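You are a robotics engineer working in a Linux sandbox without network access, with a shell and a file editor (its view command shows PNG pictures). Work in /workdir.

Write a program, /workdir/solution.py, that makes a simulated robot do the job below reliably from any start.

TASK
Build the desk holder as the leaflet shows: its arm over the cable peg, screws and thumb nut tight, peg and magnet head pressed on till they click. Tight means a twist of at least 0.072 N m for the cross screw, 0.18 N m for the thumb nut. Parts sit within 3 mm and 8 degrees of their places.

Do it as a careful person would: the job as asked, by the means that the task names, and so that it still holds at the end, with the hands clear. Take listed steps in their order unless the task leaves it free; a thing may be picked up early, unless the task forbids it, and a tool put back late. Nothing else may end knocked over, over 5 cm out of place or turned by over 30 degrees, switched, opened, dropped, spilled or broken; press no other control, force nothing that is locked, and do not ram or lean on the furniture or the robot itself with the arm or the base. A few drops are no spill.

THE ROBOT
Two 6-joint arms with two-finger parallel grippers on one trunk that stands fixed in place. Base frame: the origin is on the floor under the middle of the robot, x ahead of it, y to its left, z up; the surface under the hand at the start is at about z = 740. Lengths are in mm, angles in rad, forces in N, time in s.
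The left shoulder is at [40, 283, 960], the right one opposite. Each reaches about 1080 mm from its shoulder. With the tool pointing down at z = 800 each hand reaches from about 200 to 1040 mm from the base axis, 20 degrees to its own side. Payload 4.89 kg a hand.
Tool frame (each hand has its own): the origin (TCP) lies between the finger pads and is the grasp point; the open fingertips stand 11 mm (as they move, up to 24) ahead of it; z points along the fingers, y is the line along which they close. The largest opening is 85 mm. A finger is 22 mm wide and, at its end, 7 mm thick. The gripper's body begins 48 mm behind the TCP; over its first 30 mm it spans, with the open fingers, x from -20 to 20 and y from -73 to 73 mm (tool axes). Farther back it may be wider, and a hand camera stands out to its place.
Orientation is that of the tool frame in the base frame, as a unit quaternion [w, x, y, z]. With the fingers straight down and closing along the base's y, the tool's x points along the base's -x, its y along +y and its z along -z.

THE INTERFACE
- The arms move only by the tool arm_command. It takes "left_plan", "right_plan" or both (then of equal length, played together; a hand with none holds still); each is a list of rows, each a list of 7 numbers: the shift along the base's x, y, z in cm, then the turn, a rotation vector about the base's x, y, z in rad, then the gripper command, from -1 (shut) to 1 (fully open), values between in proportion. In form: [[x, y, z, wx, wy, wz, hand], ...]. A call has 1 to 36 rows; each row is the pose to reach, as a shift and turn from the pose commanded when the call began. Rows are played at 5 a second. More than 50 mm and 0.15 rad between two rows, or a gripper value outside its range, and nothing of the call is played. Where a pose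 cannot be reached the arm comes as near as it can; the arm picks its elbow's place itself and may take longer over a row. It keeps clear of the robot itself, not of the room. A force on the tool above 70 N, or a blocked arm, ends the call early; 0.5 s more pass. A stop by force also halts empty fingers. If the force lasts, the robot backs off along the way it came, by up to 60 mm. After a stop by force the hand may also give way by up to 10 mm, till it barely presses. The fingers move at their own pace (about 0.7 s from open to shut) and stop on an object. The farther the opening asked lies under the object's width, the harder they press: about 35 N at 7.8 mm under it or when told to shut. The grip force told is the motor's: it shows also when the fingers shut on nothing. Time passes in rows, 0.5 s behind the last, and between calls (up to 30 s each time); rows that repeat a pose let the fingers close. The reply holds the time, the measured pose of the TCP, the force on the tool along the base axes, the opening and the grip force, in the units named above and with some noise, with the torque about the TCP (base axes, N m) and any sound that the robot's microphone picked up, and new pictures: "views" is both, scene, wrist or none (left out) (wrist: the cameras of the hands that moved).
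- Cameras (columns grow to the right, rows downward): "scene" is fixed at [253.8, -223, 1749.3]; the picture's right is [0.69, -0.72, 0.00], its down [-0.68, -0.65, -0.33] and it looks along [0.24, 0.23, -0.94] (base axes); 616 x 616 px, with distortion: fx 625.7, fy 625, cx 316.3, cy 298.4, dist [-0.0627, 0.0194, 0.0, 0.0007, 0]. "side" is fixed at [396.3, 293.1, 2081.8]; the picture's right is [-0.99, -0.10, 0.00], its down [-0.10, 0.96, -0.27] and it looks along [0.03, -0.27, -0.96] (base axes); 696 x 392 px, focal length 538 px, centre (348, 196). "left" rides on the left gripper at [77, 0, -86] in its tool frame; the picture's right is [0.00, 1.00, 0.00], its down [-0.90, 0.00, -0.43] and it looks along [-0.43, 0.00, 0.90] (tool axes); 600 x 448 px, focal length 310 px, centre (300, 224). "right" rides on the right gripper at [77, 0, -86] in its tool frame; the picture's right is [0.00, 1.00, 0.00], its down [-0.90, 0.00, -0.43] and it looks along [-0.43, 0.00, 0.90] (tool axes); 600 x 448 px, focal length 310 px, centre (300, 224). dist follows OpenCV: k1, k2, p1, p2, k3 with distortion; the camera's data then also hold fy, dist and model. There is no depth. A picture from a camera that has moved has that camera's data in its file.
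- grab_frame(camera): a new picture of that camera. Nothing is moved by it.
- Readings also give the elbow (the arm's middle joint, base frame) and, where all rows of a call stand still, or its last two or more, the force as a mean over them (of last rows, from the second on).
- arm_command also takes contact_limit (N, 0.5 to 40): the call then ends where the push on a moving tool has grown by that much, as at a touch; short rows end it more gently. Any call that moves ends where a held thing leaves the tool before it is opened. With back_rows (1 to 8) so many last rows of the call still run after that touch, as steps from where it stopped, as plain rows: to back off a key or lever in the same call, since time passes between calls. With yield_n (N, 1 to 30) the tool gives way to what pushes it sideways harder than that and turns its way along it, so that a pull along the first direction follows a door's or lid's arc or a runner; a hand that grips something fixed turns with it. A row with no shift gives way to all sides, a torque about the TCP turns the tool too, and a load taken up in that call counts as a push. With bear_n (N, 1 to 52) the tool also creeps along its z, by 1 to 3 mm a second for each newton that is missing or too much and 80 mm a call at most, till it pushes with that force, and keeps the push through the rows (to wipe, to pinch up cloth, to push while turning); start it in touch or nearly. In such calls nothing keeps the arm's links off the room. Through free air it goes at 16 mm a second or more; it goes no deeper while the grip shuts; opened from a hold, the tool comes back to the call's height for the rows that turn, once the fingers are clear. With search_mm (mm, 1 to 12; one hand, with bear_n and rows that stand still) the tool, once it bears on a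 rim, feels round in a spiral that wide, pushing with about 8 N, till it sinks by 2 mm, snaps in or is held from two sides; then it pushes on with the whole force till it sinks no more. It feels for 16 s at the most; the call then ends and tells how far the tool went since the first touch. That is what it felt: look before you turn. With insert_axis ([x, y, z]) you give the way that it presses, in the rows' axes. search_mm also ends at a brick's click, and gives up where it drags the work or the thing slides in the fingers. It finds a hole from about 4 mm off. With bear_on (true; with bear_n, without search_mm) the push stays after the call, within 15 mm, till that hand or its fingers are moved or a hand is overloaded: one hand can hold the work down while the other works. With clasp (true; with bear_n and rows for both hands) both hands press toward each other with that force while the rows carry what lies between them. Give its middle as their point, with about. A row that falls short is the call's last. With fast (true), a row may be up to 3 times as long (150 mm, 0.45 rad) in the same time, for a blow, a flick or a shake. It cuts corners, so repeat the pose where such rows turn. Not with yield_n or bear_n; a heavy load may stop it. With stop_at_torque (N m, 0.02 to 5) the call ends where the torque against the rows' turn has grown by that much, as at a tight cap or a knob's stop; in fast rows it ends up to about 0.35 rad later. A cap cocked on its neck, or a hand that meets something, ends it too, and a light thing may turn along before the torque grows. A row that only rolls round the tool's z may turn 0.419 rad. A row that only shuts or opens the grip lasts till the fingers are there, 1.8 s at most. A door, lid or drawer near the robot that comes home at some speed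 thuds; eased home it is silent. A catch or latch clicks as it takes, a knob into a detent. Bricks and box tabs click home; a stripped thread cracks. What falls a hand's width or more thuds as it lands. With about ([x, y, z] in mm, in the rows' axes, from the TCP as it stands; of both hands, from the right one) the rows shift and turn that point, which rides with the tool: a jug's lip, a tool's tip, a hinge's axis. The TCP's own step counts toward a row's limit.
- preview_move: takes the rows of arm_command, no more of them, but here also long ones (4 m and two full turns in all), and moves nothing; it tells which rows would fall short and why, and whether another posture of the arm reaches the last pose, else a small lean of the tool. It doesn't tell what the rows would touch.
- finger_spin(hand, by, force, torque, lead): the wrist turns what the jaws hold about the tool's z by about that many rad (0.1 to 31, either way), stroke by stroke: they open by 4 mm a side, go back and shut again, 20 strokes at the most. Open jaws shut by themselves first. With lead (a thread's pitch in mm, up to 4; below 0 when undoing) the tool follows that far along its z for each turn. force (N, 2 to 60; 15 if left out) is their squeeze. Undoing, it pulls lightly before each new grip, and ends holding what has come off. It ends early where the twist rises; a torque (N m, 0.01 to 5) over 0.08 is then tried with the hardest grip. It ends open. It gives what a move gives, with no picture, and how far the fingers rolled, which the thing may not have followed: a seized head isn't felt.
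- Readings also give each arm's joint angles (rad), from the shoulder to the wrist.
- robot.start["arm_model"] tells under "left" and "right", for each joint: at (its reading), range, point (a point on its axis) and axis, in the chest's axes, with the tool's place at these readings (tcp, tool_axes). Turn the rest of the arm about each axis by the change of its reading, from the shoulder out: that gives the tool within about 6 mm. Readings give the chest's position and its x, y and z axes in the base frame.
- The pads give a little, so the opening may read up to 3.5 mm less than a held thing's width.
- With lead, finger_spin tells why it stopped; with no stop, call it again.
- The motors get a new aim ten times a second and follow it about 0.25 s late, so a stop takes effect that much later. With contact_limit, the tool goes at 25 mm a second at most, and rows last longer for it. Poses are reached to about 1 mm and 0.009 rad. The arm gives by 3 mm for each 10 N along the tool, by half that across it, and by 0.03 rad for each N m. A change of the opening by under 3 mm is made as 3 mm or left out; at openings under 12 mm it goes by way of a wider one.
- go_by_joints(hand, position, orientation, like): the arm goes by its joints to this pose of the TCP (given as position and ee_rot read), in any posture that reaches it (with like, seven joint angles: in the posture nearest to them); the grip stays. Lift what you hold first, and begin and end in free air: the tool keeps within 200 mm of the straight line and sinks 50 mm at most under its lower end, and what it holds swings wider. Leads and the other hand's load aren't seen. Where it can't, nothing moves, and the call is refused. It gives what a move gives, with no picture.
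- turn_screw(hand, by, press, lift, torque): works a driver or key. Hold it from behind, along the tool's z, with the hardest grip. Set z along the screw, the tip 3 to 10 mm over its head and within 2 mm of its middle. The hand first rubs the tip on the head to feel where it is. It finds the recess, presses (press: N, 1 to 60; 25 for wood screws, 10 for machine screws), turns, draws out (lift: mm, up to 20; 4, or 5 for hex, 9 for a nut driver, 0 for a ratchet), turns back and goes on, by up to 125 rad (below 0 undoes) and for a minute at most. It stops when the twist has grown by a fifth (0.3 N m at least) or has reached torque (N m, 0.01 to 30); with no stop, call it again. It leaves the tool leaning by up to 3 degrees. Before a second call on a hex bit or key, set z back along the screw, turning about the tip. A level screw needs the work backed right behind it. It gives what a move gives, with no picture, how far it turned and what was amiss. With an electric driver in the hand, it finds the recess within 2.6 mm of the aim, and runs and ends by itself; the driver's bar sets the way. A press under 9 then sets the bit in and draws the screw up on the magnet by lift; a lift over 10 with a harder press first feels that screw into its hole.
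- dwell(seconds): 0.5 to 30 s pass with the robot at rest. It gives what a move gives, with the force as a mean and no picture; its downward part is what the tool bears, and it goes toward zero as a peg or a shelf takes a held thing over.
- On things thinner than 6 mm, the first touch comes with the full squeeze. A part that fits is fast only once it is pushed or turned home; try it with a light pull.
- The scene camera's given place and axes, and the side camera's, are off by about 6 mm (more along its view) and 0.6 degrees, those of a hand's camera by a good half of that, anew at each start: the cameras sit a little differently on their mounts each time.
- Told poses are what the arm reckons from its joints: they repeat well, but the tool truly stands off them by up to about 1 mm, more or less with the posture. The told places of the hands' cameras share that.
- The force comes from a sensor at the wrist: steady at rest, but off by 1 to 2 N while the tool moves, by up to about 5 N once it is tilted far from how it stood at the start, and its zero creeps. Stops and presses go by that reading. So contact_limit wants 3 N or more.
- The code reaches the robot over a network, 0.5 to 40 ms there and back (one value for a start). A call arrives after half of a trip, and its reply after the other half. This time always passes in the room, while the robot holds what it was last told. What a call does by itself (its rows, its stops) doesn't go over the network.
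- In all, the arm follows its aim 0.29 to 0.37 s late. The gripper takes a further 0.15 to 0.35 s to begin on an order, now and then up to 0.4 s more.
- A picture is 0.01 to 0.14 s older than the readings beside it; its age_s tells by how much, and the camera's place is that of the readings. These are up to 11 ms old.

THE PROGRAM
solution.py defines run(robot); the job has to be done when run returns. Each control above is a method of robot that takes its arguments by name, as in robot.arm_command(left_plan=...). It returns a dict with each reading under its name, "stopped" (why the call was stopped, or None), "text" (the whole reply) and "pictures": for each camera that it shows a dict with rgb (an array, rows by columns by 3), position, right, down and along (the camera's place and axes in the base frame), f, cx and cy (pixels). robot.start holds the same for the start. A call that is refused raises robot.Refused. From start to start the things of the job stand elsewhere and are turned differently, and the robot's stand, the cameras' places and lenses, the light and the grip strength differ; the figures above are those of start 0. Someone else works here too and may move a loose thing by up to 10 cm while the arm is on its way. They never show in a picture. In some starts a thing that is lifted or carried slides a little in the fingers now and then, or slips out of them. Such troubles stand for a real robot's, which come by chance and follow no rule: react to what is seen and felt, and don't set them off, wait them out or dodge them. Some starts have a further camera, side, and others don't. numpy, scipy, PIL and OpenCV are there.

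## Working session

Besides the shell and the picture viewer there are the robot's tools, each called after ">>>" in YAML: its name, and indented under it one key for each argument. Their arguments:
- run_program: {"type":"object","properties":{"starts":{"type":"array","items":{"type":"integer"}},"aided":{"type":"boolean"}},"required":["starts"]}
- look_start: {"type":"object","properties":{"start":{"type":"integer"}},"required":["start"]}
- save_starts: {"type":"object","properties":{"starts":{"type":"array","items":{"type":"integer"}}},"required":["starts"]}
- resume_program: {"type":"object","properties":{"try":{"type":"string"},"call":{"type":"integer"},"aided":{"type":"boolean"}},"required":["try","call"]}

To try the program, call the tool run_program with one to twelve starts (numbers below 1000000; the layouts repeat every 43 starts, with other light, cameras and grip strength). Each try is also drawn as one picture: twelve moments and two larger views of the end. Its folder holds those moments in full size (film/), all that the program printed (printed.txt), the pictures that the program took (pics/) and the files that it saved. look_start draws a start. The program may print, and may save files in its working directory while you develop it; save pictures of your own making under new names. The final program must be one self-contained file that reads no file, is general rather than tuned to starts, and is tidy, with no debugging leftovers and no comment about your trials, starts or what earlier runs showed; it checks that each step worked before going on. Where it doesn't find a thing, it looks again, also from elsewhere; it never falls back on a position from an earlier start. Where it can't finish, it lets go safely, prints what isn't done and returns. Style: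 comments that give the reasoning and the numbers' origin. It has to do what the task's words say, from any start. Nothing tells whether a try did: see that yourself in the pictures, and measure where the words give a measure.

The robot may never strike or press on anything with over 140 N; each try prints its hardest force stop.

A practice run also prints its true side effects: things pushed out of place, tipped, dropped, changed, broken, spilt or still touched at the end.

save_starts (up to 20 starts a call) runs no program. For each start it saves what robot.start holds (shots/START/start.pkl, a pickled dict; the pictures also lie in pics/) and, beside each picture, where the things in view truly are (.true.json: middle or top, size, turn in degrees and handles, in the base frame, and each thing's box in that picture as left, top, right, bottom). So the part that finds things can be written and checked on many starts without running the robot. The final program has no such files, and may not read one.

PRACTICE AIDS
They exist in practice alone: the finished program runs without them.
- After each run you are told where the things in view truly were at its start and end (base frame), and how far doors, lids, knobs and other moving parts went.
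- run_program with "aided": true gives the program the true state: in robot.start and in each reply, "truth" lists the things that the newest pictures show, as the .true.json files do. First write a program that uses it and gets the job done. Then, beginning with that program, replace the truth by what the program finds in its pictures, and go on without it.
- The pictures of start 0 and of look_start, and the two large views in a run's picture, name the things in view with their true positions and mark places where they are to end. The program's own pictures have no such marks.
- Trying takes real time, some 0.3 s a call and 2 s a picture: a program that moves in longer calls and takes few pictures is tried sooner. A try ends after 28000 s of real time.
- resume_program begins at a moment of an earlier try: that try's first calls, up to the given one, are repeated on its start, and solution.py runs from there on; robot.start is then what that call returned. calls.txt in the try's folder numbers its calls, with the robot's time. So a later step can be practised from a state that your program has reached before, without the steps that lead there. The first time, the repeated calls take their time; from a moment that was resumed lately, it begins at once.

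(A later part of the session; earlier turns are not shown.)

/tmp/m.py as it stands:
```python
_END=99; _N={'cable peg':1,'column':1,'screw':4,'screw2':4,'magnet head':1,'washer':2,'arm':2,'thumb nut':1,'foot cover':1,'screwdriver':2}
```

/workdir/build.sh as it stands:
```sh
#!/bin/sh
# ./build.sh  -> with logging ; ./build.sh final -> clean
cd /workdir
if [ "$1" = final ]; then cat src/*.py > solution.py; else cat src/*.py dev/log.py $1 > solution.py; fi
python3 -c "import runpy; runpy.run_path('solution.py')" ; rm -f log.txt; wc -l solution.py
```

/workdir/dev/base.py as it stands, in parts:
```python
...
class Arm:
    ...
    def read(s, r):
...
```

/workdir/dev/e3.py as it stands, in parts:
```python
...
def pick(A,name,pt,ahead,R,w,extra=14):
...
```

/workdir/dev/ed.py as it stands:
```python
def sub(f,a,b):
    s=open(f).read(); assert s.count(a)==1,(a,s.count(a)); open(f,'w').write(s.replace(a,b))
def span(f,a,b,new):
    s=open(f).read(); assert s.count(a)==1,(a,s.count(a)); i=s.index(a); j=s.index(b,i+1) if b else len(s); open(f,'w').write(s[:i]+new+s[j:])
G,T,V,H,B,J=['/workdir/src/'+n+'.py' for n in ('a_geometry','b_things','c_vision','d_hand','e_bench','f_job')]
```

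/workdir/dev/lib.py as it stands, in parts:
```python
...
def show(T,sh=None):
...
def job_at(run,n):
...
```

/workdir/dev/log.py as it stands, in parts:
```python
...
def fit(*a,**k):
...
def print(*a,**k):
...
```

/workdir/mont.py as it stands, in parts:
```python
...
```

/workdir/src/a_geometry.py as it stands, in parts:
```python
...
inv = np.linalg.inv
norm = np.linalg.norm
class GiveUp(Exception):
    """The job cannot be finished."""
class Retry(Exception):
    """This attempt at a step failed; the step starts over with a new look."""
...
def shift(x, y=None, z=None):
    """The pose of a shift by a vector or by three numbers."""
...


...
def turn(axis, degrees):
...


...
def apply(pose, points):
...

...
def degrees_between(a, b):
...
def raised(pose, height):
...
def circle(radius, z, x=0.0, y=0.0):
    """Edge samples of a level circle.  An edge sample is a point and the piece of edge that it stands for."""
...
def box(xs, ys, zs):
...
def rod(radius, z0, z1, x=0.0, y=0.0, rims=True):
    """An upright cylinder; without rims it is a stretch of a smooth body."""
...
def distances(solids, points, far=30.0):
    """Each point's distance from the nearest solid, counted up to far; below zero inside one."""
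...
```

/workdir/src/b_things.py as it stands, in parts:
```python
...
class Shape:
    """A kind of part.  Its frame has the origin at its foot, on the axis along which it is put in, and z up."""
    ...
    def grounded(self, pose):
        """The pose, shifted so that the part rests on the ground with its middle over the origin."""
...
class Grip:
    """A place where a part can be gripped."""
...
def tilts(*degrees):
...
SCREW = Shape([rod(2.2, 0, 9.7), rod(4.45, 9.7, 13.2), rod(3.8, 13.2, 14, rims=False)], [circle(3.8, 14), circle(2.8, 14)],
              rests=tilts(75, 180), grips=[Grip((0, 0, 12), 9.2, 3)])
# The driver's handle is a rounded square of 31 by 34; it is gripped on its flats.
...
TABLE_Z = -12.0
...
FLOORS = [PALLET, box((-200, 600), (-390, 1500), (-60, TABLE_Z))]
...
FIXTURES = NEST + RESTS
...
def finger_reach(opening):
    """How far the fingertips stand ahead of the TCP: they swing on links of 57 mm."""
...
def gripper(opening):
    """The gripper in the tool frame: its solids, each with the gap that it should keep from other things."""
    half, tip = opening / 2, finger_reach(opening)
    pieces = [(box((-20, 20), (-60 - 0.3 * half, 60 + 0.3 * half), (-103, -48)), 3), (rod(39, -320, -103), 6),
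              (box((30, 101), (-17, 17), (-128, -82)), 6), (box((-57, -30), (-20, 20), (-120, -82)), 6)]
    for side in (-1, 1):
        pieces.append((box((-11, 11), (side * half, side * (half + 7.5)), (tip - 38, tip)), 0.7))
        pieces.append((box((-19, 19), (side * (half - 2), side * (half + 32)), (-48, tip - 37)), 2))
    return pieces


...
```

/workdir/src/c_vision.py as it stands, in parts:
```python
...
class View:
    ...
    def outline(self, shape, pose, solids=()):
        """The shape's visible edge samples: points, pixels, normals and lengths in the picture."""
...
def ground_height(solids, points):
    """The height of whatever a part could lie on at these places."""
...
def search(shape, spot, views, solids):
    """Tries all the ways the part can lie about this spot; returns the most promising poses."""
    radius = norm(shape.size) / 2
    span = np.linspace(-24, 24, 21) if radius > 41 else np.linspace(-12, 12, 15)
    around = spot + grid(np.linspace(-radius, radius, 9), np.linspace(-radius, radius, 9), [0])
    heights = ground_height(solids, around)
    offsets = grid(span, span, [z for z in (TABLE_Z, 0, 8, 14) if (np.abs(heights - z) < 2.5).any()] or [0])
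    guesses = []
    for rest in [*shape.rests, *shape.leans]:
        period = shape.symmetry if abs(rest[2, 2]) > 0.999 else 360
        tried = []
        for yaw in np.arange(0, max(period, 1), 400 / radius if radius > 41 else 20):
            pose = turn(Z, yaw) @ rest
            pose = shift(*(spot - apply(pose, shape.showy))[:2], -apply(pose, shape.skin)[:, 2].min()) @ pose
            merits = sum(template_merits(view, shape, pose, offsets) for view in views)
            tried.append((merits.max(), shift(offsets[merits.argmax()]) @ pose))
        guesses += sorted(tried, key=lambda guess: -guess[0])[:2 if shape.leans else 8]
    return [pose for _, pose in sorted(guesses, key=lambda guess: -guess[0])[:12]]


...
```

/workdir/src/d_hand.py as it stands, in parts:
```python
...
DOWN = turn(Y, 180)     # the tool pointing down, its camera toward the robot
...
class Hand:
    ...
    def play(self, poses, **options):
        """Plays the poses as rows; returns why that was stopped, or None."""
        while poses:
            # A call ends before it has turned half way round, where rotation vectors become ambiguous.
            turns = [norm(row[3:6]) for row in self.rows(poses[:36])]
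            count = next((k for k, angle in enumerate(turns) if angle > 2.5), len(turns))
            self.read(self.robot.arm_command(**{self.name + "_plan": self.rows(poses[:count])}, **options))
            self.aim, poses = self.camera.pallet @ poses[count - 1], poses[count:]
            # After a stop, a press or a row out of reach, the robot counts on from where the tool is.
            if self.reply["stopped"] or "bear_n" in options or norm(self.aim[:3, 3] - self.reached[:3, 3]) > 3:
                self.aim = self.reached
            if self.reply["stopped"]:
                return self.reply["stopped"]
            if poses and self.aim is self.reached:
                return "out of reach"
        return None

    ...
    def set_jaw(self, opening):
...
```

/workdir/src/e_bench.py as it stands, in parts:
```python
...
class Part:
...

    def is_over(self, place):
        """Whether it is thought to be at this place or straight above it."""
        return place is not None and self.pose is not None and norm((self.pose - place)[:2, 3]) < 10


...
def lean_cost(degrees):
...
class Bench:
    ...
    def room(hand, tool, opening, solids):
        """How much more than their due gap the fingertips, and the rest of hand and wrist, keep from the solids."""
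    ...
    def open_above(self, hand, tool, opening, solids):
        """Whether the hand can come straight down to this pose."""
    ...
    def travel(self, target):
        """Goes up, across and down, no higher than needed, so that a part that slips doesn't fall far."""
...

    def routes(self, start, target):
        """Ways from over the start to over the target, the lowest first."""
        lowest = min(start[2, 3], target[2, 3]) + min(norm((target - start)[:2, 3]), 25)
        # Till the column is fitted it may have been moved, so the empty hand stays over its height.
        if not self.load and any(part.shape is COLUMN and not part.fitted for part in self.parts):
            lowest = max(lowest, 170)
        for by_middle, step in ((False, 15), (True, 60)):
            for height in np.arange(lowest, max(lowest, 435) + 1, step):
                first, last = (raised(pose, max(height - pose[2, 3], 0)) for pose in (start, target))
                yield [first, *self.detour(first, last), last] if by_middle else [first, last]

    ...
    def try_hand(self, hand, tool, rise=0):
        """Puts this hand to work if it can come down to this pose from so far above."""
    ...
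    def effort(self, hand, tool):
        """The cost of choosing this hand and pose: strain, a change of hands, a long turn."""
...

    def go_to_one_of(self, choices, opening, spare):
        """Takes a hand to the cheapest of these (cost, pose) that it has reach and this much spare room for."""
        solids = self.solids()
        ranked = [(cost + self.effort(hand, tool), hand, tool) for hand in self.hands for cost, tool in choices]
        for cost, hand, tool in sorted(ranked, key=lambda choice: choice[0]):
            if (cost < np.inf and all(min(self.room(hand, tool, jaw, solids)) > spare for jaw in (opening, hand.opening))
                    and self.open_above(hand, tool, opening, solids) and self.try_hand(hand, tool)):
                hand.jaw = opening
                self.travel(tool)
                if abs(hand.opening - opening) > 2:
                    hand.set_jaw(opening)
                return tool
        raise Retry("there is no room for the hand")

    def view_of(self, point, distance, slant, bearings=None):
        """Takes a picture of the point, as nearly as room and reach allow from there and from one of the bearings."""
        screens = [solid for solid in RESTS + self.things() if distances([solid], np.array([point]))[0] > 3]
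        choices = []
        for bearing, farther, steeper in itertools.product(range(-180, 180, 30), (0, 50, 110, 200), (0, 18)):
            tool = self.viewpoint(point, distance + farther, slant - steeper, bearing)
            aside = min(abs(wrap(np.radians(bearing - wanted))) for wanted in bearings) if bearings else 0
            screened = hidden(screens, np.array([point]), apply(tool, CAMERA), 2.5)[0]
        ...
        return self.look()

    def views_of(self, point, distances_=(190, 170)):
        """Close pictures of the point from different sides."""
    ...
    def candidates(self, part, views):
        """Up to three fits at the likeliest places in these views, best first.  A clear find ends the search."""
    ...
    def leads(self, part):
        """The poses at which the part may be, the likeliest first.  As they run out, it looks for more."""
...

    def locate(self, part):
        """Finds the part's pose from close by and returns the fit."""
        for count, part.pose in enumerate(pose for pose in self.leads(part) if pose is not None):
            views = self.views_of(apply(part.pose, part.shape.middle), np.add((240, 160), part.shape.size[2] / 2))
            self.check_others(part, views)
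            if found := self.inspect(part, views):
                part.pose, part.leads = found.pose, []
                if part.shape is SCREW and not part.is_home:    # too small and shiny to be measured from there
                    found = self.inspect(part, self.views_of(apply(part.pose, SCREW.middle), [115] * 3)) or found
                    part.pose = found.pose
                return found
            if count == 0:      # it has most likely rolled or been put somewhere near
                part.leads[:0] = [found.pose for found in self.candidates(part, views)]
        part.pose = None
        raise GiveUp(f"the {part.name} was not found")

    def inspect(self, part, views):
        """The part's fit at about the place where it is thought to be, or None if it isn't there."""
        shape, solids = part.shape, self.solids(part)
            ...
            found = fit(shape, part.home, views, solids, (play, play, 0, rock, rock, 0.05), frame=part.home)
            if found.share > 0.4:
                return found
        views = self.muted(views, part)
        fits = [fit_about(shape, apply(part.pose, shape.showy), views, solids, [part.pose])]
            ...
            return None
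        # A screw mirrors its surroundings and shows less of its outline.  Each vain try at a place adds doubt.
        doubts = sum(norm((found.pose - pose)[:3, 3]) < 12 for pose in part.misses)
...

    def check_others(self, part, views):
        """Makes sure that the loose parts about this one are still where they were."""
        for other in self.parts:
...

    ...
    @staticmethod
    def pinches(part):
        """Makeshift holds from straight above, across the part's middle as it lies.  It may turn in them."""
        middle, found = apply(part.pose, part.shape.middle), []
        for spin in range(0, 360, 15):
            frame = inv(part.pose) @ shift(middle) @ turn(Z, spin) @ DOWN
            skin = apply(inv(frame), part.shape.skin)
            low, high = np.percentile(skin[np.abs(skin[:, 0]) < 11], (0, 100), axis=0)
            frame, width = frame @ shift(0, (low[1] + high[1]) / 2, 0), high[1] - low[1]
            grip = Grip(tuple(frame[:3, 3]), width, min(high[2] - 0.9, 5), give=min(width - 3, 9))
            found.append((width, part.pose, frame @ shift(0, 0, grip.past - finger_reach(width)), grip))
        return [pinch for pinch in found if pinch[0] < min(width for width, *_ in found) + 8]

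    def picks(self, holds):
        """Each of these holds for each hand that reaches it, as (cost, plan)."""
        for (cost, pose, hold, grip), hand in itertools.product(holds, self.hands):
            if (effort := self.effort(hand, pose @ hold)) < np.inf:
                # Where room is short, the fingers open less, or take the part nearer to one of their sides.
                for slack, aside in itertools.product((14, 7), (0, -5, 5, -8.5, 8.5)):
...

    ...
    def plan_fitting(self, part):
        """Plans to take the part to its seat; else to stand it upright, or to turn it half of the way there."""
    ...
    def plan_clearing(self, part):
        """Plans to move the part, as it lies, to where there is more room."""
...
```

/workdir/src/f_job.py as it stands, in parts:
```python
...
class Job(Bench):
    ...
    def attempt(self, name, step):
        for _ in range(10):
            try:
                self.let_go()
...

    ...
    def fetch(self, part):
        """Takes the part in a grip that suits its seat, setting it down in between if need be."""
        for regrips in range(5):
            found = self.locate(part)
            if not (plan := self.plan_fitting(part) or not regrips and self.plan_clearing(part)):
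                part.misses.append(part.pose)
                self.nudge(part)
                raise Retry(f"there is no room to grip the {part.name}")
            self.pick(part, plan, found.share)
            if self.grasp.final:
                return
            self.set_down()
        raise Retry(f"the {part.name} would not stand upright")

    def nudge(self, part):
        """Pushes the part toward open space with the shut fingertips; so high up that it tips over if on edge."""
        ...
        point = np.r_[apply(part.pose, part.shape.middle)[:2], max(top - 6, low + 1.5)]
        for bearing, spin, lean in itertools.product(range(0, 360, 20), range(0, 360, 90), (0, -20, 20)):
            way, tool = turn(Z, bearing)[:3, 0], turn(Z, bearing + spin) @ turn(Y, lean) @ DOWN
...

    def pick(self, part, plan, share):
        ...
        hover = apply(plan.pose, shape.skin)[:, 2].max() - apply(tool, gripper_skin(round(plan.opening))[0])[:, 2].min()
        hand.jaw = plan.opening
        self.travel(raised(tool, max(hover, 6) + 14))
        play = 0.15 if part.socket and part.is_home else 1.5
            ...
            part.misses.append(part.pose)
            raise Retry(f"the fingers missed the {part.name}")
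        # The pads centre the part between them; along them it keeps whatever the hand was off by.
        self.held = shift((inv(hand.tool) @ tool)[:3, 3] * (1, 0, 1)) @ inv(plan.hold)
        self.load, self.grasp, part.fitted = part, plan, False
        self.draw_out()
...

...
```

```bash
cd /workdir; python3 - <<'E'
exec(open('/workdir/dev/ed.py').read())
sub(T,"""        pieces.append((box((-19, 19),""","""        pieces.append((box((-9, 9), (side * (half + 7), side * (half + 14)), (tip - 38, tip - 5.5)), 0.7))
        pieces.append((box((-19, 19),""")
sub(T,"rests=tilts(75, 180), grips=[Grip((0, 0, 12), 9.2, 3)])","rests=tilts(0, 75, 180), leans=tilts(45, 95, 115), grips=[Grip((0, 0, 12), 9.2, 3)])\nTUBE_MOUTH = Shape([rod(4.5, 9.5, 10)], [circle(2.7, 10)])       # what the screw hides while it is in its tube")
sub(V,"""    for rest in [*shape.rests, *shape.leans]:
        period""","""    for count, rest in [(6 if shape is SCREW else 2, rest) for rest in shape.rests] + [(2, lean) for lean in shape.leans]:
        period""")
sub(V,"[:2 if shape.leans else 8]","[:count]")
sub(V,"key=lambda guess: -guess[0])[:12]]","key=lambda guess: -guess[0])[:14]]")
sub(V,"(TABLE_Z, 0, 8, 14)","(TABLE_Z, 0, 8, 14, 20)")
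sub(B,"""    def is_over(self, place):""","""    def misses_at(self, pose):
        return sum(norm(apply(pose - missed, self.shape.middle)) < 10 for missed in self.misses)

    def is_over(self, place):""")
span(B,"    def go_to_one_of","    def view_of",'''    def go_to_one_of(self, choices, opening, spare):
        """Takes a hand to the cheapest of these (cost, pose) that it has reach and this much spare room for."""
        solids = self.solids()
        ranked = [(cost + self.effort(hand, tool), hand, tool) for hand in self.hands for cost, tool in choices]
        for cost, hand, tool in sorted(ranked, key=lambda choice: choice[0]):
            if (cost < np.inf and min(self.room(hand, tool, opening, solids)) > spare
                    and self.open_above(hand, tool, opening, solids) and self.try_hand(hand, tool)):
                self.arrive(tool, opening)
                return tool
        raise Retry("there is no room for the hand")

''')
sub(B,"""    def routes(self, start, target):""",'''    def arrive(self, target, opening):
        """Takes the empty hand to the target and to this opening.  On the way the jaws have the narrower one."""
        if opening < self.hand.jaw:
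            self.hand.set_jaw(opening)
        self.travel(target)
        if abs(self.hand.opening - opening) > 2:
            self.hand.set_jaw(opening)

    def routes(self, start, target):''')
span(B,"    def locate(self, part):","    def inspect",'''    def locate(self, part):
        """Finds the part's pose from close by.  Returns the share of its outline that shows, or 0 if in doubt."""
        for count, part.pose in enumerate(pose for pose in self.leads(part) if pose is not None):
            views = self.views_of(apply(part.pose, part.shape.middle), np.add((240, 160), part.shape.size[2] / 2))
            self.check_others(part, views)
            if found := self.inspect(part, views):
                part.pose, part.leads = found.pose, []
                if part.shape is SCREW and not part.is_home:    # too small and shiny to be measured from there
                    if not (found := self.inspect(part, self.views_of(apply(part.pose, SCREW.middle), [115] * 3))):
                        return 0
                    part.pose = found.pose
                return found.share
            if count == 0:      # it has most likely rolled or been put somewhere near
                part.leads[:0] = [found.pose for found in self.candidates(part, views)]
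        part.pose = None
        raise GiveUp(f"the {part.name} was not found")

''')
sub(B,"""            if found.share > 0.4:
                return found
""","""            empty = shape is SCREW and fit(TUBE_MOUTH, part.home, views, (), (play, play, 0, 0, 0, 0)).share
            if found.share > max(empty, 0.4):
                return found
""")
span(B,"        # A screw mirrors its surroundings","\n    def check_others","""        # A screw mirrors its surroundings and shows less of its outline.  Many vain tries at a place add doubt.
        doubt = 0.05 * max(part.misses_at(found.pose) - 2, 0)
        return found if found.share > (0.33 if shape is SCREW else 0.38) + doubt else None
""")
span(J,"        for regrips in range(5):","            if self.grasp.final:","""        for regrips in range(5):
            share = self.locate(part)
            # If its pose is in doubt or two tries have failed, it is first moved as it lies, and failing that, pushed.
            tries = 0 if part.is_home else part.misses_at(part.pose) % 4
            part.misses.append(part.pose)
            plan = self.plan_fitting(part) if share and tries < 2 else None
            if not (plan or regrips or tries > 2):
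                plan = self.plan_clearing(part)
            if not plan:
                self.nudge(part)
                raise Retry(f"there is no way to grip the {part.name}")
            self.pick(part, plan, share if tries < 2 else 0)
""")
sub(J,"""        hand.jaw = plan.opening
        self.travel(raised(tool, max(hover, 6) + 14))""","""        self.arrive(raised(tool, max(hover, 6) + 14), plan.opening)""")
sub(J,"""            part.misses.append(part.pose)
            raise Retry(f"the fingers missed""","""            raise Retry(f"the fingers missed""")
sub(J,"self.load, self.grasp, part.fitted = part, plan, False","self.load, self.grasp, part.fitted, part.misses = part, plan, False, []")
sub(J,"""        for _ in range(10):
            try:""","""        for _ in range(14):
            try:""")
E
cat > dev/mcs.py <<'E'
# screws lying about the nest and the tubes: is there a plan or a nudge?
exec(open('/workdir/dev/lib.py').read())
import re
rng=np.random.default_rng(int(sys.argv[1])); N=int(sys.argv[2]); R=sys.argv[3]
n=int(re.findall(r'plan \[screw\].* v(\d+)',open(R+'/log.txt').read())[0])
for k in range(N):
    j,v=job_at(R,n); p=j.screws[0]; others=j.solids(p)
    while True:
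        i=rng.choice([0,1,1,1,1,2]); T=SCREW.grounded(turn(Z,rng.uniform(0,360))@SCREW.rests[i])
        c=np.array([rng.uniform(-35,120),rng.uniform(-80,135),0])
        T=shift(c)@T; T=raised(T,ground_height(FLOORS+FIXTURES[:2],c[None])[0])
        if distances(others,apply(T,p.shape.skin)).min()>-.1: break
    p.pose=T; t=time.time(); out=[]
    def arr(t,o): raise Retry('nudge')
    j.arrive=arr
    for m in range(4):
        if not (x:=j.plan_fitting(p) or not m and j.plan_clearing(p)): 
            try: j.nudge(p)
            except Retry as e: out.append(str(e))
            break
        out.append('P'*(int(x.grip.give!=3.5))+'%d>%d'%(degrees_between((x.pose@x.hold)[:3,2],-Z),degrees_between((x.goal@x.hold)[:3,2],-Z))+'w%d'%x.grip.width*int(x.grip.width>10))
        if x.final: break
        p.pose=x.goal
    else: out.append('LOOP')
    print(show(T,p.shape),' '.join(out),'%.0fs'%(time.time()-t),flush=True)
E
(timeout 500 python3 dev/mcs.py 1 40 runs/030_start34 > /tmp/a.txt 2>&1 &  timeout 500 python3 dev/mcs.py 2 40 runs/030_start32 > /tmp/b.txt 2>&1; wait); paste /tmp/a.txt /tmp/b.txt | column -t -s$'\t'
```

```text
bash: column: command not found
```

```bash
cd /workdir; cat /tmp/a.txt /tmp/b.txt | grep -v -E "t75 y-?[0-9]+\) [0-9]+>[0-9]+( 2[56]>25)? [0-9]+s"; cat /tmp/a.txt /tmp/b.txt | wc -l
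```

```text
(-30.7 82.0 3.9 t75 y-162) P0>0w15 30>44 25>25 10s
(16.1 89.5 3.9 t75 y-166) P0>0w14 30>44 25>25 12s
(-14.2 6.7 14.2 t0 y163) 25>25 6s
(5.7 81.3 3.9 t75 y73) 0>0 10>65 25>25 15s
(117.0 126.8 7.0 t0 y175) 25>25 6s
(45.0 -55.1 11.1 t75 y-11) nudge 6s
(64.4 103.3 7.0 t180 y-158) P0>0 nudge 17s
(95.2 29.5 11.1 t75 y94) nudge 7s
(81.7 -48.2 12.9 t75 y-176) P0>0w10 30>44 25>25 11s
(87.0 -38.8 12.9 t75 y-114) P0>0w15 57>18 6s
(-33.9 58.8 7.0 t180 y-81) P0>0 nudge 19s
(103.7 10.9 14.2 t180 y-6) nudge 19s
(-31.2 64.8 7.0 t0 y-148) 25>25 7s
(93.0 -44.6 14.2 t180 y-157) P0>0 nudge 18s
(34.5 -0.9 12.9 t75 y131) there is no room for the hand 7s
(54.4 128.9 7.0 t0 y113) 25>25 7s
(82.7 48.4 16.0 t180 y105) P0>0 nudge 19s
(86.7 -16.6 16.0 t0 y-178) 25>25 4s
(-11.9 127.5 7.0 t180 y9) P0>0 nudge 18s
(-5.9 4.4 12.9 t75 y-96) P0>0w15 50>25 7s
(95.4 3.9 14.2 t0 y83) 25>25 4s
(26.3 122.3 7.0 t180 y-69) P0>0 nudge 20s
(25.1 90.2 3.9 t75 y-158) P0>0w14 30>44 25>25 11s
(78.5 49.4 12.9 t75 y-50) P0>0w15 50>25 5s
(91.2 -60.2 14.2 t180 y-73) P0>0 nudge 13s
(32.1 63.9 14.2 t0 y54) 25>25 7s
(115.0 66.9 7.0 t180 y48) P0>0 nudge 18s
(-6.0 -5.6 12.9 t75 y141) P0>0w13 50>25 5s
(-3.7 110.2 3.9 t75 y38) 0>0 50>25 4s
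(96.6 58.6 14.2 t0 y-115) 25>25 7s
(-1.5 -58.3 11.1 t75 y-172) P0>0w15 nudge 4s
(24.7 129.3 7.0 t0 y-59) 25>25 7s
(94.1 -58.6 14.2 t0 y7) 25>25 9s
(40.7 53.4 14.2 t0 y162) 25>25 8s
(81.3 43.5 12.9 t75 y-23) nudge 7s
(-33.5 97.9 7.0 t0 y107) 25>25 10s
(-26.1 131.1 7.0 t0 y40) P0>0 25>25 27s
(46.1 -78.5 3.9 t75 y132) P0>0w13 50>25 5s
(33.3 -15.0 16.0 t180 y-104) nudge 20s
(9.2 115.6 7.0 t0 y-139) 25>25 8s
(-2.6 41.0 12.9 t75 y21) 0>0 57>18 5s
(-25.1 -40.3 14.2 t180 y97) P0>0 nudge 16s
(105.0 106.4 7.0 t0 y-119) 25>25 8s
(87.8 7.3 16.0 t180 y17) there is no room for the hand 20s
(5.0 20.1 16.0 t0 y74) 25>25 11s
(37.8 46.5 12.9 t75 y31) P0>0w14 29>45 25>25 15s
(75.1 78.8 3.9 t75 y-14) P0>0w15 57>18 6s
(65.9 124.6 7.0 t180 y-74) P0>0 nudge 19s
(79.2 109.7 7.0 t0 y-31) 25>25 8s
80
```

```bash
cd /workdir; python3 - <<'E'
exec(open('/workdir/dev/ed.py').read())
span(B,"    def pinches(part):","    def picks",'''    def pinches(part):
        """Makeshift holds from above, across the part's middle as it lies.  It may turn in them."""
        middle, found = apply(part.pose, part.shape.middle), []
        for spin in range(0, 360, 15):
            frame = inv(part.pose) @ shift(middle) @ turn(Z, spin) @ DOWN
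            skin = apply(inv(frame), part.shape.skin)
            low, high = np.percentile(skin[np.abs(skin[:, 0]) < 11], (0, 100), axis=0)
            frame, width = frame @ shift(0, (low[1] + high[1]) / 2, 0), high[1] - low[1]
            found.append((frame, Grip(tuple(frame[:3, 3]), width, min(high[2] - 0.9, 5), give=min(width - 3, 9))))
        narrowest = min(grip.width for _, grip in found)
        for (frame, grip), lean in itertools.product(found, (0, -20, 20, -35, 35)):
            if grip.width < narrowest + 8:
                # A leaning tool stays higher, as its corners dip.
                hold = frame @ turn(Y, lean) @ shift(0, 0, grip.past - abs(lean) / 25 - finger_reach(grip.width))
                yield 10 + 3 * (grip.width - narrowest) + lean_cost(abs(lean)), part.pose, hold, grip

''')
sub(J,"range(0, 360, 90), (0, -20, 20)):","range(0, 360, 45), (0, -20, 20, -35, 35)):")
s=open('dev/mcs.py').read().replace("c=np.array([rng.uniform(-35,120),rng.uniform(-80,135),0])","c=np.array([rng.uniform(-35,120),rng.uniform(-80,135),0] if len(sys.argv)<5 else [rng.uniform(20,105),rng.uniform(-45,45),0])").replace("ground_height(FLOORS+FIXTURES[:2],c[None])","ground_height(others,c[None])")
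open('dev/mcs.py','w').write(s)
E
(timeout 560 python3 dev/mcs.py 1 24 runs/030_start34 1 > /tmp/a.txt 2>&1 &  timeout 560 python3 dev/mcs.py 2 24 runs/030_start32 1 > /tmp/b.txt 2>&1; wait); cat /tmp/a.txt /tmp/b.txt
```

```text
(32.3 40.4 12.9 t75 y-18) P0>0w10 29>45 25>25 14s
(56.0 29.5 17.9 t75 y112) 20>54 2s
(22.3 22.8 12.9 t75 y-162) P0>0w15 30>44 25>25 12s
(31.4 -8.7 16.0 t0 y163) 25>25 5s
(42.3 22.5 12.9 t75 y73) P35>35w15 29>45 25>25 17s
(103.4 41.5 14.2 t0 y175) 25>25 5s
(66.0 -20.1 17.9 t75 y-99) 50>25 1s
(63.9 -34.6 17.9 t75 y-11) 50>25 1s
(86.0 10.2 16.0 t0 y-136) 25>25 4s
(74.5 31.7 21.0 t180 y-158) P19>19 nudge 29s
(86.9 -27.8 12.9 t75 y-114) P35>35w15 57>18 13s
(36.3 -37.7 12.9 t75 y-71) P0>0w15 50>25 6s
(94.5 -2.5 11.1 t75 y-50) P35>35w12 50>25 10s
(20.6 13.1 16.0 t180 y-81) nudge 23s
(88.4 41.7 12.9 t75 y-130) P0>0w12 30>44 25>25 13s
(96.1 -7.0 14.2 t180 y-6) P34>34 nudge 26s
(22.1 15.6 16.0 t0 y-148) 18>18 7s
(95.3 14.4 11.1 t75 y-62) P34>34w15 40>35 25>25 17s
(85.3 -25.9 16.0 t180 y-92) P35>35 nudge 26s
(20.5 -21.4 12.9 t75 y143) P0>0w15 57>18 5s
(29.0 12.0 12.9 t75 y152) P20>20w11 50>25 7s
(75.6 -6.2 17.9 t75 y-99) there is no room for the hand 12s
(73.7 27.9 17.9 t75 y-48) P35>35w13 50>25 10s
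(36.7 44.7 12.9 t75 y-164) 50>25 3s
(56.8 15.2 21.0 t0 y54) 25>25 8s
(102.2 16.5 14.2 t180 y48) P19>19 nudge 24s
(35.9 -13.9 12.9 t75 y141) 40>34 25>25 8s
(60.0 17.4 17.9 t75 y-27) there is no room for the hand 11s
(37.2 34.6 12.9 t75 y38) P0>0w13 57>18 6s
(92.2 13.0 14.2 t0 y-115) 25>25 4s
(70.4 32.6 17.9 t75 y-174) P19>19w14 50>25 10s
(95.8 10.2 11.1 t75 y158) P35>35 nudge 13s
(38.4 -35.9 12.9 t75 y-172) 40>34 25>25 11s
(58.8 35.8 17.9 t75 y-107) 14>0 30>45 25>25 15s
(54.6 -27.3 17.9 t75 y-84) 50>25 3s
(35.4 9.3 12.9 t75 y62) P35>35w14 57>18 13s
(90.8 -36.1 14.2 t0 y7) 25>25 7s
(98.8 25.6 11.1 t75 y107) P0>0w14 20>54 25>25 15s
(20.8 29.5 16.0 t0 y107) 25>25 9s
(24.9 43.4 16.0 t0 y40) 25>25 9s
(57.4 -17.8 21.0 t180 y-104) there is no room for the hand 24s
(44.3 36.9 16.0 t0 y-139) 25>25 9s
(37.8 5.7 12.9 t75 y21) P35>35w10 29>45 25>25 17s
(25.4 -28.4 16.0 t180 y97) P0>0 nudge 17s
(96.8 33.0 14.2 t0 y-119) 25>25 6s
(24.5 42.9 12.9 t75 y-74) P0>0 nudge 10s
(41.7 10.9 12.9 t75 y31) there is no room for the hand 13s
(58.0 27.4 17.9 t75 y139) 20>54 1s
```

```bash
cd /workdir
echo "_END=5; _N={'screw':4,'screw2':4}" > /tmp/m.py; ./build.sh "dev/drops.py /tmp/m.py"
```

```text
2075 solution.py
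```

>>> run_program:
  starts: [11,13,32,33,34,38]
  aided: true

```text
start 11: the program ran to its end; ended at 1339 s after 1023 calls; force stops 0; side effects: none; picture: runs/033_start11/film.png
truly, at the start (base frame, mm): flanged column middle [605.0, 246.0, 815.0], turned -45.0 degrees; foot cover middle [326.0, 305.0, 759.0], turned -91.0 degrees; holder arm middle [560.0, -60.0, 773.0], turned -90.0 degrees; nylon washer middle [445.0, -60.0, 762.0], turned -90.0 degrees; cross screw middle [465.0, 190.0, 771.0], turned -90.0 degrees; thumb nut middle [620.0, 95.0, 759.0], turned -21.0 degrees; magnet head middle [376.0, -222.0, 761.0], turned 28.0 degrees; cable peg middle [449.0, -18.0, 764.0], turned -156.0 degrees; red-sealed box middle [656.0, 533.0, 807.0], turned -90.0 degrees; green-sealed box middle [598.0, 535.0, 807.0], turned -90.0 degrees; blue-sealed box middle [714.0, 535.0, 807.0], turned -90.0 degrees; cross screwdriver middle [503.0, 328.0, 854.0], turned 81.0 degrees; orange-sealed box middle [772.0, 533.0, 807.0], turned -90.0 degrees; ribbed foam stand middle [685.0, 535.0, 757.0], turned -90.0 degrees; desk holder leaflet middle [793.0, 179.0, 873.0], turned -94.0 degrees; weighted base middle [525.0, 70.0, 758.0], turned -90.0 degrees
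truly, at the end (base frame, mm): flanged column middle [550.0, 70.0, 824.0], turned -90.0 degrees; foot cover middle [326.0, 305.0, 759.0], turned -91.0 degrees; holder arm middle [560.0, -60.0, 773.0], turned -90.0 degrees; nylon washer middle [445.0, -60.0, 762.0], turned -90.0 degrees; cross screw middle [550.0, 41.0, 767.0], turned 57.0 degrees; cross screw middle [550.0, 99.0, 767.0], turned -20.0 degrees; thumb nut middle [620.0, 95.0, 759.0], turned -21.0 degrees; magnet head middle [376.0, -222.0, 761.0], turned 28.0 degrees; cable peg middle [496.0, 70.0, 766.0], turned -156.0 degrees; green-sealed box middle [598.0, 535.0, 807.0], turned -90.0 degrees; red-sealed box middle [656.0, 533.0, 807.0], turned -90.0 degrees; cross screwdriver middle [503.0, 328.0, 854.0], turned 81.0 degrees; blue-sealed box middle [714.0, 535.0, 807.0], turned -90.0 degrees; ribbed foam stand middle [685.0, 535.0, 757.0], turned -90.0 degrees
truly, parts that move: export carton right bottom flap turns from 90 (shut) to 0 (open) degrees: -0 at the start, -0 to -0 on the way, -0 at the end; export carton back bottom flap turns from 90 (shut) to 0 (open) degrees: 0 at the start, 0 to 0 on the way, 0 at the end
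Stopped at setting the second screw in: it failed each time.  Not done: setting the second screw in.

start 13: the program ran to its end; ended at 1236 s after 906 calls; force stops 0; side effects: none; picture: runs/033_start13/film.png
truly, at the start (base frame, mm): flanged column middle [459.0, 184.0, 815.0], turned 8.0 degrees; foot cover middle [392.0, 302.0, 759.0], turned -143.0 degrees; holder arm middle [610.0, -10.0, 773.0], turned -90.0 degrees; nylon washer middle [495.0, -10.0, 762.0], turned -90.0 degrees; cross screw middle [515.0, 290.0, 771.0], turned -90.0 degrees; cross screw middle [515.0, 240.0, 771.0], turned -90.0 degrees; thumb nut middle [674.0, -146.0, 759.0], turned 65.0 degrees; magnet head middle [444.0, -175.0, 761.0], turned -178.0 degrees; cable peg middle [663.0, 159.0, 764.0], turned -25.0 degrees; cross screwdriver middle [553.0, 378.0, 854.0], turned 81.0 degrees; green-sealed box middle [648.0, 585.0, 807.0], turned -90.0 degrees; red-sealed box middle [706.0, 583.0, 807.0], turned -90.0 degrees; weighted base middle [575.0, 120.0, 758.0], turned -90.0 degrees; blue-sealed box middle [764.0, 585.0, 807.0], turned -90.0 degrees; desk holder pallet middle [535.0, 120.0, 781.0], turned -90.0 degrees; desk holder leaflet middle [863.0, 146.0, 873.0], turned -83.0 degrees
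truly, at the end (base frame, mm): flanged column middle [600.0, 120.0, 824.0], turned 90.0 degrees; foot cover middle [392.0, 302.0, 759.0], turned -143.0 degrees; holder arm middle [609.0, -10.0, 773.0], turned -90.0 degrees; nylon washer middle [495.0, -10.0, 762.0], turned -90.0 degrees; cross screw middle [600.0, 91.0, 767.0], turned 89.0 degrees; cross screw middle [600.0, 149.0, 767.0], turned -85.0 degrees; thumb nut middle [674.0, -146.0, 759.0], turned 65.0 degrees; magnet head middle [444.0, -175.0, 761.0], turned -178.0 degrees; cable peg middle [547.0, 120.0, 766.0], turned 61.0 degrees; green-sealed box middle [648.0, 585.0, 807.0], turned -90.0 degrees; cross screwdriver middle [553.0, 379.0, 854.0], turned 81.0 degrees; red-sealed box middle [706.0, 583.0, 807.0], turned -90.0 degrees; blue-sealed box middle [764.0, 585.0, 807.0], turned -90.0 degrees
Stopped at setting the second screw in: it failed each time.  Not done: setting the second screw in.

start 32: the program ran to its end; ended at 1118 s after 846 calls; force stops 0; side effects: none; picture: runs/033_start32/film.png
truly, at the start (base frame, mm): flanged column middle [279.0, -68.0, 815.0], turned 138.0 degrees; foot cover middle [300.0, 30.0, 759.0], turned 32.0 degrees; holder arm middle [460.0, -210.0, 773.0], turned -90.0 degrees; nylon washer middle [345.0, -210.0, 762.0], turned -90.0 degrees; cross screw middle [365.0, 90.0, 771.0], turned -90.0 degrees; cross screw middle [365.0, 40.0, 771.0], turned -90.0 degrees; thumb nut middle [250.0, -176.0, 759.0], turned -9.0 degrees; magnet head middle [251.0, -256.0, 761.0], turned -51.0 degrees; cable peg middle [387.0, -237.0, 764.0], turned 113.0 degrees; desk holder leaflet middle [707.0, -70.0, 873.0], turned -82.0 degrees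; cross screwdriver middle [403.0, 179.0, 854.0], turned 81.0 degrees; weighted base middle [425.0, -80.0, 758.0], turned -90.0 degrees; desk holder pallet middle [385.0, -80.0, 781.0], turned -90.0 degrees; red-sealed box middle [556.0, 383.0, 807.0], turned -90.0 degrees
truly, at the end (base frame, mm): flanged column middle [449.0, -79.0, 824.0], turned 90.0 degrees; foot cover middle [300.0, 30.0, 759.0], turned 32.0 degrees; holder arm middle [460.0, -210.0, 773.0], turned -90.0 degrees; nylon washer middle [345.0, -210.0, 762.0], turned -90.0 degrees; cross screw middle [450.0, -109.0, 767.0], turned -115.0 degrees; cross screw middle [450.0, -51.0, 767.0], turned 2.0 degrees; thumb nut middle [250.0, -176.0, 759.0], turned -9.0 degrees; magnet head middle [251.0, -256.0, 761.0], turned -51.0 degrees; cable peg middle [396.0, -80.0, 766.0], turned 114.0 degrees; export carton back bottom flap middle [496.0, 635.0, 751.0], turned to 0.0 degrees (shut 90.0, open 0.0); export carton back wall middle [610.0, 635.0, 751.0], turned to 178.0 degrees (shut 90.0, open 0.0); green-sealed box middle [498.0, 385.0, 807.0], turned -90.0 degrees; export carton front bottom flap middle [496.0, 785.0, 742.0], turned to 0.0 degrees (shut 90.0, open 0.0); export carton left bottom flap middle [500.0, 815.0, 748.0], turned to 0.0 degrees (shut 90.0, open 0.0); red-sealed box middle [556.0, 383.0, 807.0], turned -90.0 degrees; blue-sealed box middle [614.0, 385.0, 807.0], turned -90.0 degrees
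truly, parts that move: export carton back bottom flap turns from 90 (shut) to 0 (open) degrees: 0 at the start, 0 to 0 on the way, 0 at the end; export carton back wall turns from 90 (shut) to 0 (open) degrees: 178 at the start, 178 to 178 on the way, 178 at the end; export carton front bottom flap turns from 90 (shut) to 0 (open) degrees: 0 at the start, 0 to 0 on the way, 0 at the end; export carton left bottom flap turns from 90 (shut) to 0 (open) degrees: 0 at the start, 0 to 0 on the way, 0 at the end; export carton right bottom flap turns from 90 (shut) to 0 (open) degrees: -0 at the start, -0 to -0 on the way, -0 at the end
The desk holder is built.

start 33: the program ran to its end; ended at 1447 s after 1090 calls; force stops 1, the hardest at 70 N; side effects: none; picture: runs/033_start33/film.png
truly, at the start (base frame, mm): flanged column middle [721.0, 94.0, 815.0], turned 149.0 degrees; foot cover middle [480.0, -80.0, 759.0], turned 107.0 degrees; holder arm middle [660.0, -160.0, 773.0], turned -90.0 degrees; nylon washer middle [545.0, -160.0, 762.0], turned -90.0 degrees; cross screw middle [565.0, 140.0, 771.0], turned -90.0 degrees; cross screw middle [565.0, 90.0, 771.0], turned -90.0 degrees; thumb nut middle [709.0, -91.0, 759.0], turned 135.0 degrees; magnet head middle [459.0, -244.0, 761.0], turned -142.0 degrees; cable peg middle [489.0, -9.0, 764.0], turned -165.0 degrees; cross screwdriver middle [603.0, 229.0, 854.0], turned 81.0 degrees; desk holder pallet middle [585.0, -30.0, 781.0], turned -90.0 degrees; weighted base middle [625.0, -30.0, 758.0], turned -90.0 degrees; desk holder leaflet middle [889.0, -73.0, 873.0], turned -95.0 degrees; green-sealed box middle [698.0, 435.0, 807.0], turned -90.0 degrees; red-sealed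 box middle [756.0, 433.0, 807.0], turned -90.0 degrees
truly, at the end (base frame, mm): flanged column middle [649.0, -30.0, 824.0], turned -90.0 degrees; foot cover middle [480.0, -80.0, 759.0], turned 107.0 degrees; holder arm middle [660.0, -160.0, 773.0], turned -90.0 degrees; nylon washer middle [545.0, -160.0, 762.0], turned -90.0 degrees; cross screw middle [650.0, -59.0, 767.0], turned -64.0 degrees; cross screw middle [650.0, -1.0, 767.0], turned 66.0 degrees; thumb nut middle [709.0, -91.0, 759.0], turned 135.0 degrees; magnet head middle [459.0, -244.0, 761.0], turned -142.0 degrees; cable peg middle [597.0, -30.0, 766.0], turned -166.0 degrees; export carton back bottom flap middle [696.0, 685.0, 751.0], turned to 0.0 degrees (shut 90.0, open 0.0); green-sealed box middle [698.0, 435.0, 807.0], turned -90.0 degrees
truly, parts that move: export carton back bottom flap turns from 90 (shut) to 0 (open) degrees: 0 at the start, 0 to 0 on the way, 0 at the end
The desk holder is built.

start 34: the program ran to its end; ended at 1512 s after 1191 calls; force stops 0; side effects: none; picture: runs/033_start34/film.png
truly, at the start (base frame, mm): flanged column middle [366.0, 112.0, 815.0], turned -131.0 degrees; foot cover middle [427.0, 205.0, 759.0], turned -180.0 degrees; holder arm middle [560.0, -160.0, 773.0], turned -90.0 degrees; nylon washer middle [445.0, -160.0, 762.0], turned -90.0 degrees; cross screw middle [465.0, 140.0, 771.0], turned -90.0 degrees; cross screw middle [465.0, 90.0, 771.0], turned -90.0 degrees; thumb nut middle [573.0, -325.0, 759.0], turned -102.0 degrees; magnet head middle [434.0, -271.0, 761.0], turned -94.0 degrees; cable peg middle [482.0, -180.0, 764.0], turned -85.0 degrees; cross screwdriver middle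 [503.0, 228.0, 854.0], turned 81.0 degrees; weighted base middle [525.0, -30.0, 758.0], turned -90.0 degrees; desk holder pallet middle [485.0, -30.0, 781.0], turned -90.0 degrees; desk holder leaflet middle [818.0, -10.0, 873.0], turned -85.0 degrees; green-sealed box middle [598.0, 435.0, 807.0], turned -90.0 degrees; red-sealed box middle [656.0, 433.0, 807.0], turned -90.0 degrees
truly, at the end (base frame, mm): flanged column middle [550.0, -31.0, 824.0], turned -90.0 degrees; foot cover middle [426.0, 205.0, 759.0], turned -180.0 degrees; holder arm middle [559.0, -160.0, 773.0], turned -90.0 degrees; nylon washer middle [445.0, -160.0, 762.0], turned -90.0 degrees; cross screw middle [550.0, -60.0, 767.0], turned -116.0 degrees; cross screw middle [550.0, -2.0, 767.0], turned 153.0 degrees; thumb nut middle [573.0, -325.0, 759.0], turned -102.0 degrees; magnet head middle [434.0, -271.0, 761.0], turned -94.0 degrees; cable peg middle [497.0, -31.0, 766.0], turned -86.0 degrees; export carton back bottom flap middle [596.0, 685.0, 751.0], turned to 0.0 degrees (shut 90.0, open 0.0); green-sealed box middle [598.0, 435.0, 807.0], turned -90.0 degrees; red-sealed box middle [656.0, 433.0, 807.0], turned -90.0 degrees; export carton front bottom flap middle [596.0, 835.0, 742.0], turned to 0.0 degrees (shut 90.0, open 0.0)
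truly, parts that move: export carton back bottom flap turns from 90 (shut) to 0 (open) degrees: 0 at the start, 0 to 0 on the way, 0 at the end; export carton right bottom flap turns from 90 (shut) to 0 (open) degrees: -0 at the start, -0 to -0 on the way, -0 at the end; export carton front bottom flap turns from 90 (shut) to 0 (open) degrees: 0 at the start, 0 to 0 on the way, 0 at the end
Stopped at drop screw2: it failed each time.  Not done: drop screw2, drop screw2, drop screw2, setti

start 38: the program ran to its end; ended at 222 s after 169 calls; force stops 0; side effects: none; picture: runs/033_start38/film.png
truly, at the start (base frame, mm): flanged column middle [427.0, 25.0, 815.0], turned 60.0 degrees; foot cover middle [342.0, 169.0, 759.0], turned 29.0 degrees; holder arm middle [560.0, -110.0, 773.0], turned -90.0 degrees; nylon washer middle [445.0, -110.0, 762.0], turned -90.0 degrees; thumb nut middle [612.0, -47.0, 759.0], turned 136.0 degrees; magnet head middle [364.0, -95.0, 761.0], turned -87.0 degrees; cable peg middle [572.0, 200.0, 764.0], turned -79.0 degrees; cross screwdriver middle [503.0, 278.0, 854.0], turned 81.0 degrees; red-sealed box middle [656.0, 483.0, 807.0], turned -90.0 degrees; blue-sealed box middle [714.0, 485.0, 807.0], turned -90.0 degrees; orange-sealed box middle [772.0, 483.0, 807.0], turned -90.0 degrees; green-sealed box middle [598.0, 485.0, 807.0], turned -90.0 degrees; ribbed foam stand middle [685.0, 485.0, 757.0], turned -90.0 degrees; desk holder leaflet middle [810.0, -14.0, 873.0], turned -86.0 degrees; weighted base middle [525.0, 20.0, 758.0], turned -90.0 degrees; desk holder pallet middle [485.0, 20.0, 781.0], turned -90.0 degrees
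truly, at the end (base frame, mm): flanged column middle [550.0, 20.0, 824.0], turned 90.0 degrees; foot cover middle [342.0, 169.0, 759.0], turned 29.0 degrees; holder arm middle [560.0, -110.0, 773.0], turned -90.0 degrees; nylon washer middle [445.0, -110.0, 762.0], turned -90.0 degrees; thumb nut middle [612.0, -47.0, 759.0], turned 136.0 degrees; magnet head middle [364.0, -95.0, 761.0], turned -87.0 degrees; cable peg middle [497.0, 20.0, 766.0], turned -139.0 degrees; green-sealed box middle [598.0, 485.0, 807.0], turned -90.0 degrees; red-sealed box middle [656.0, 483.0, 807.0], turned -90.0 degrees; export carton back bottom flap middle [596.0, 735.0, 751.0], turned to 0.0 degrees (shut 90.0, open 0.0); blue-sealed box middle [714.0, 485.0, 807.0], turned -90.0 degrees; cross screwdriver middle [503.0, 278.0, 854.0], turned 81.0 degrees
truly, parts that move: export carton back bottom flap turns from 90 (shut) to 0 (open) degrees: 0 at the start, 0 to 0 on the way, 0 at the end
Stopped at drop screw: it failed each time.  Not done: drop screw, drop screw, drop screw, setting t
```

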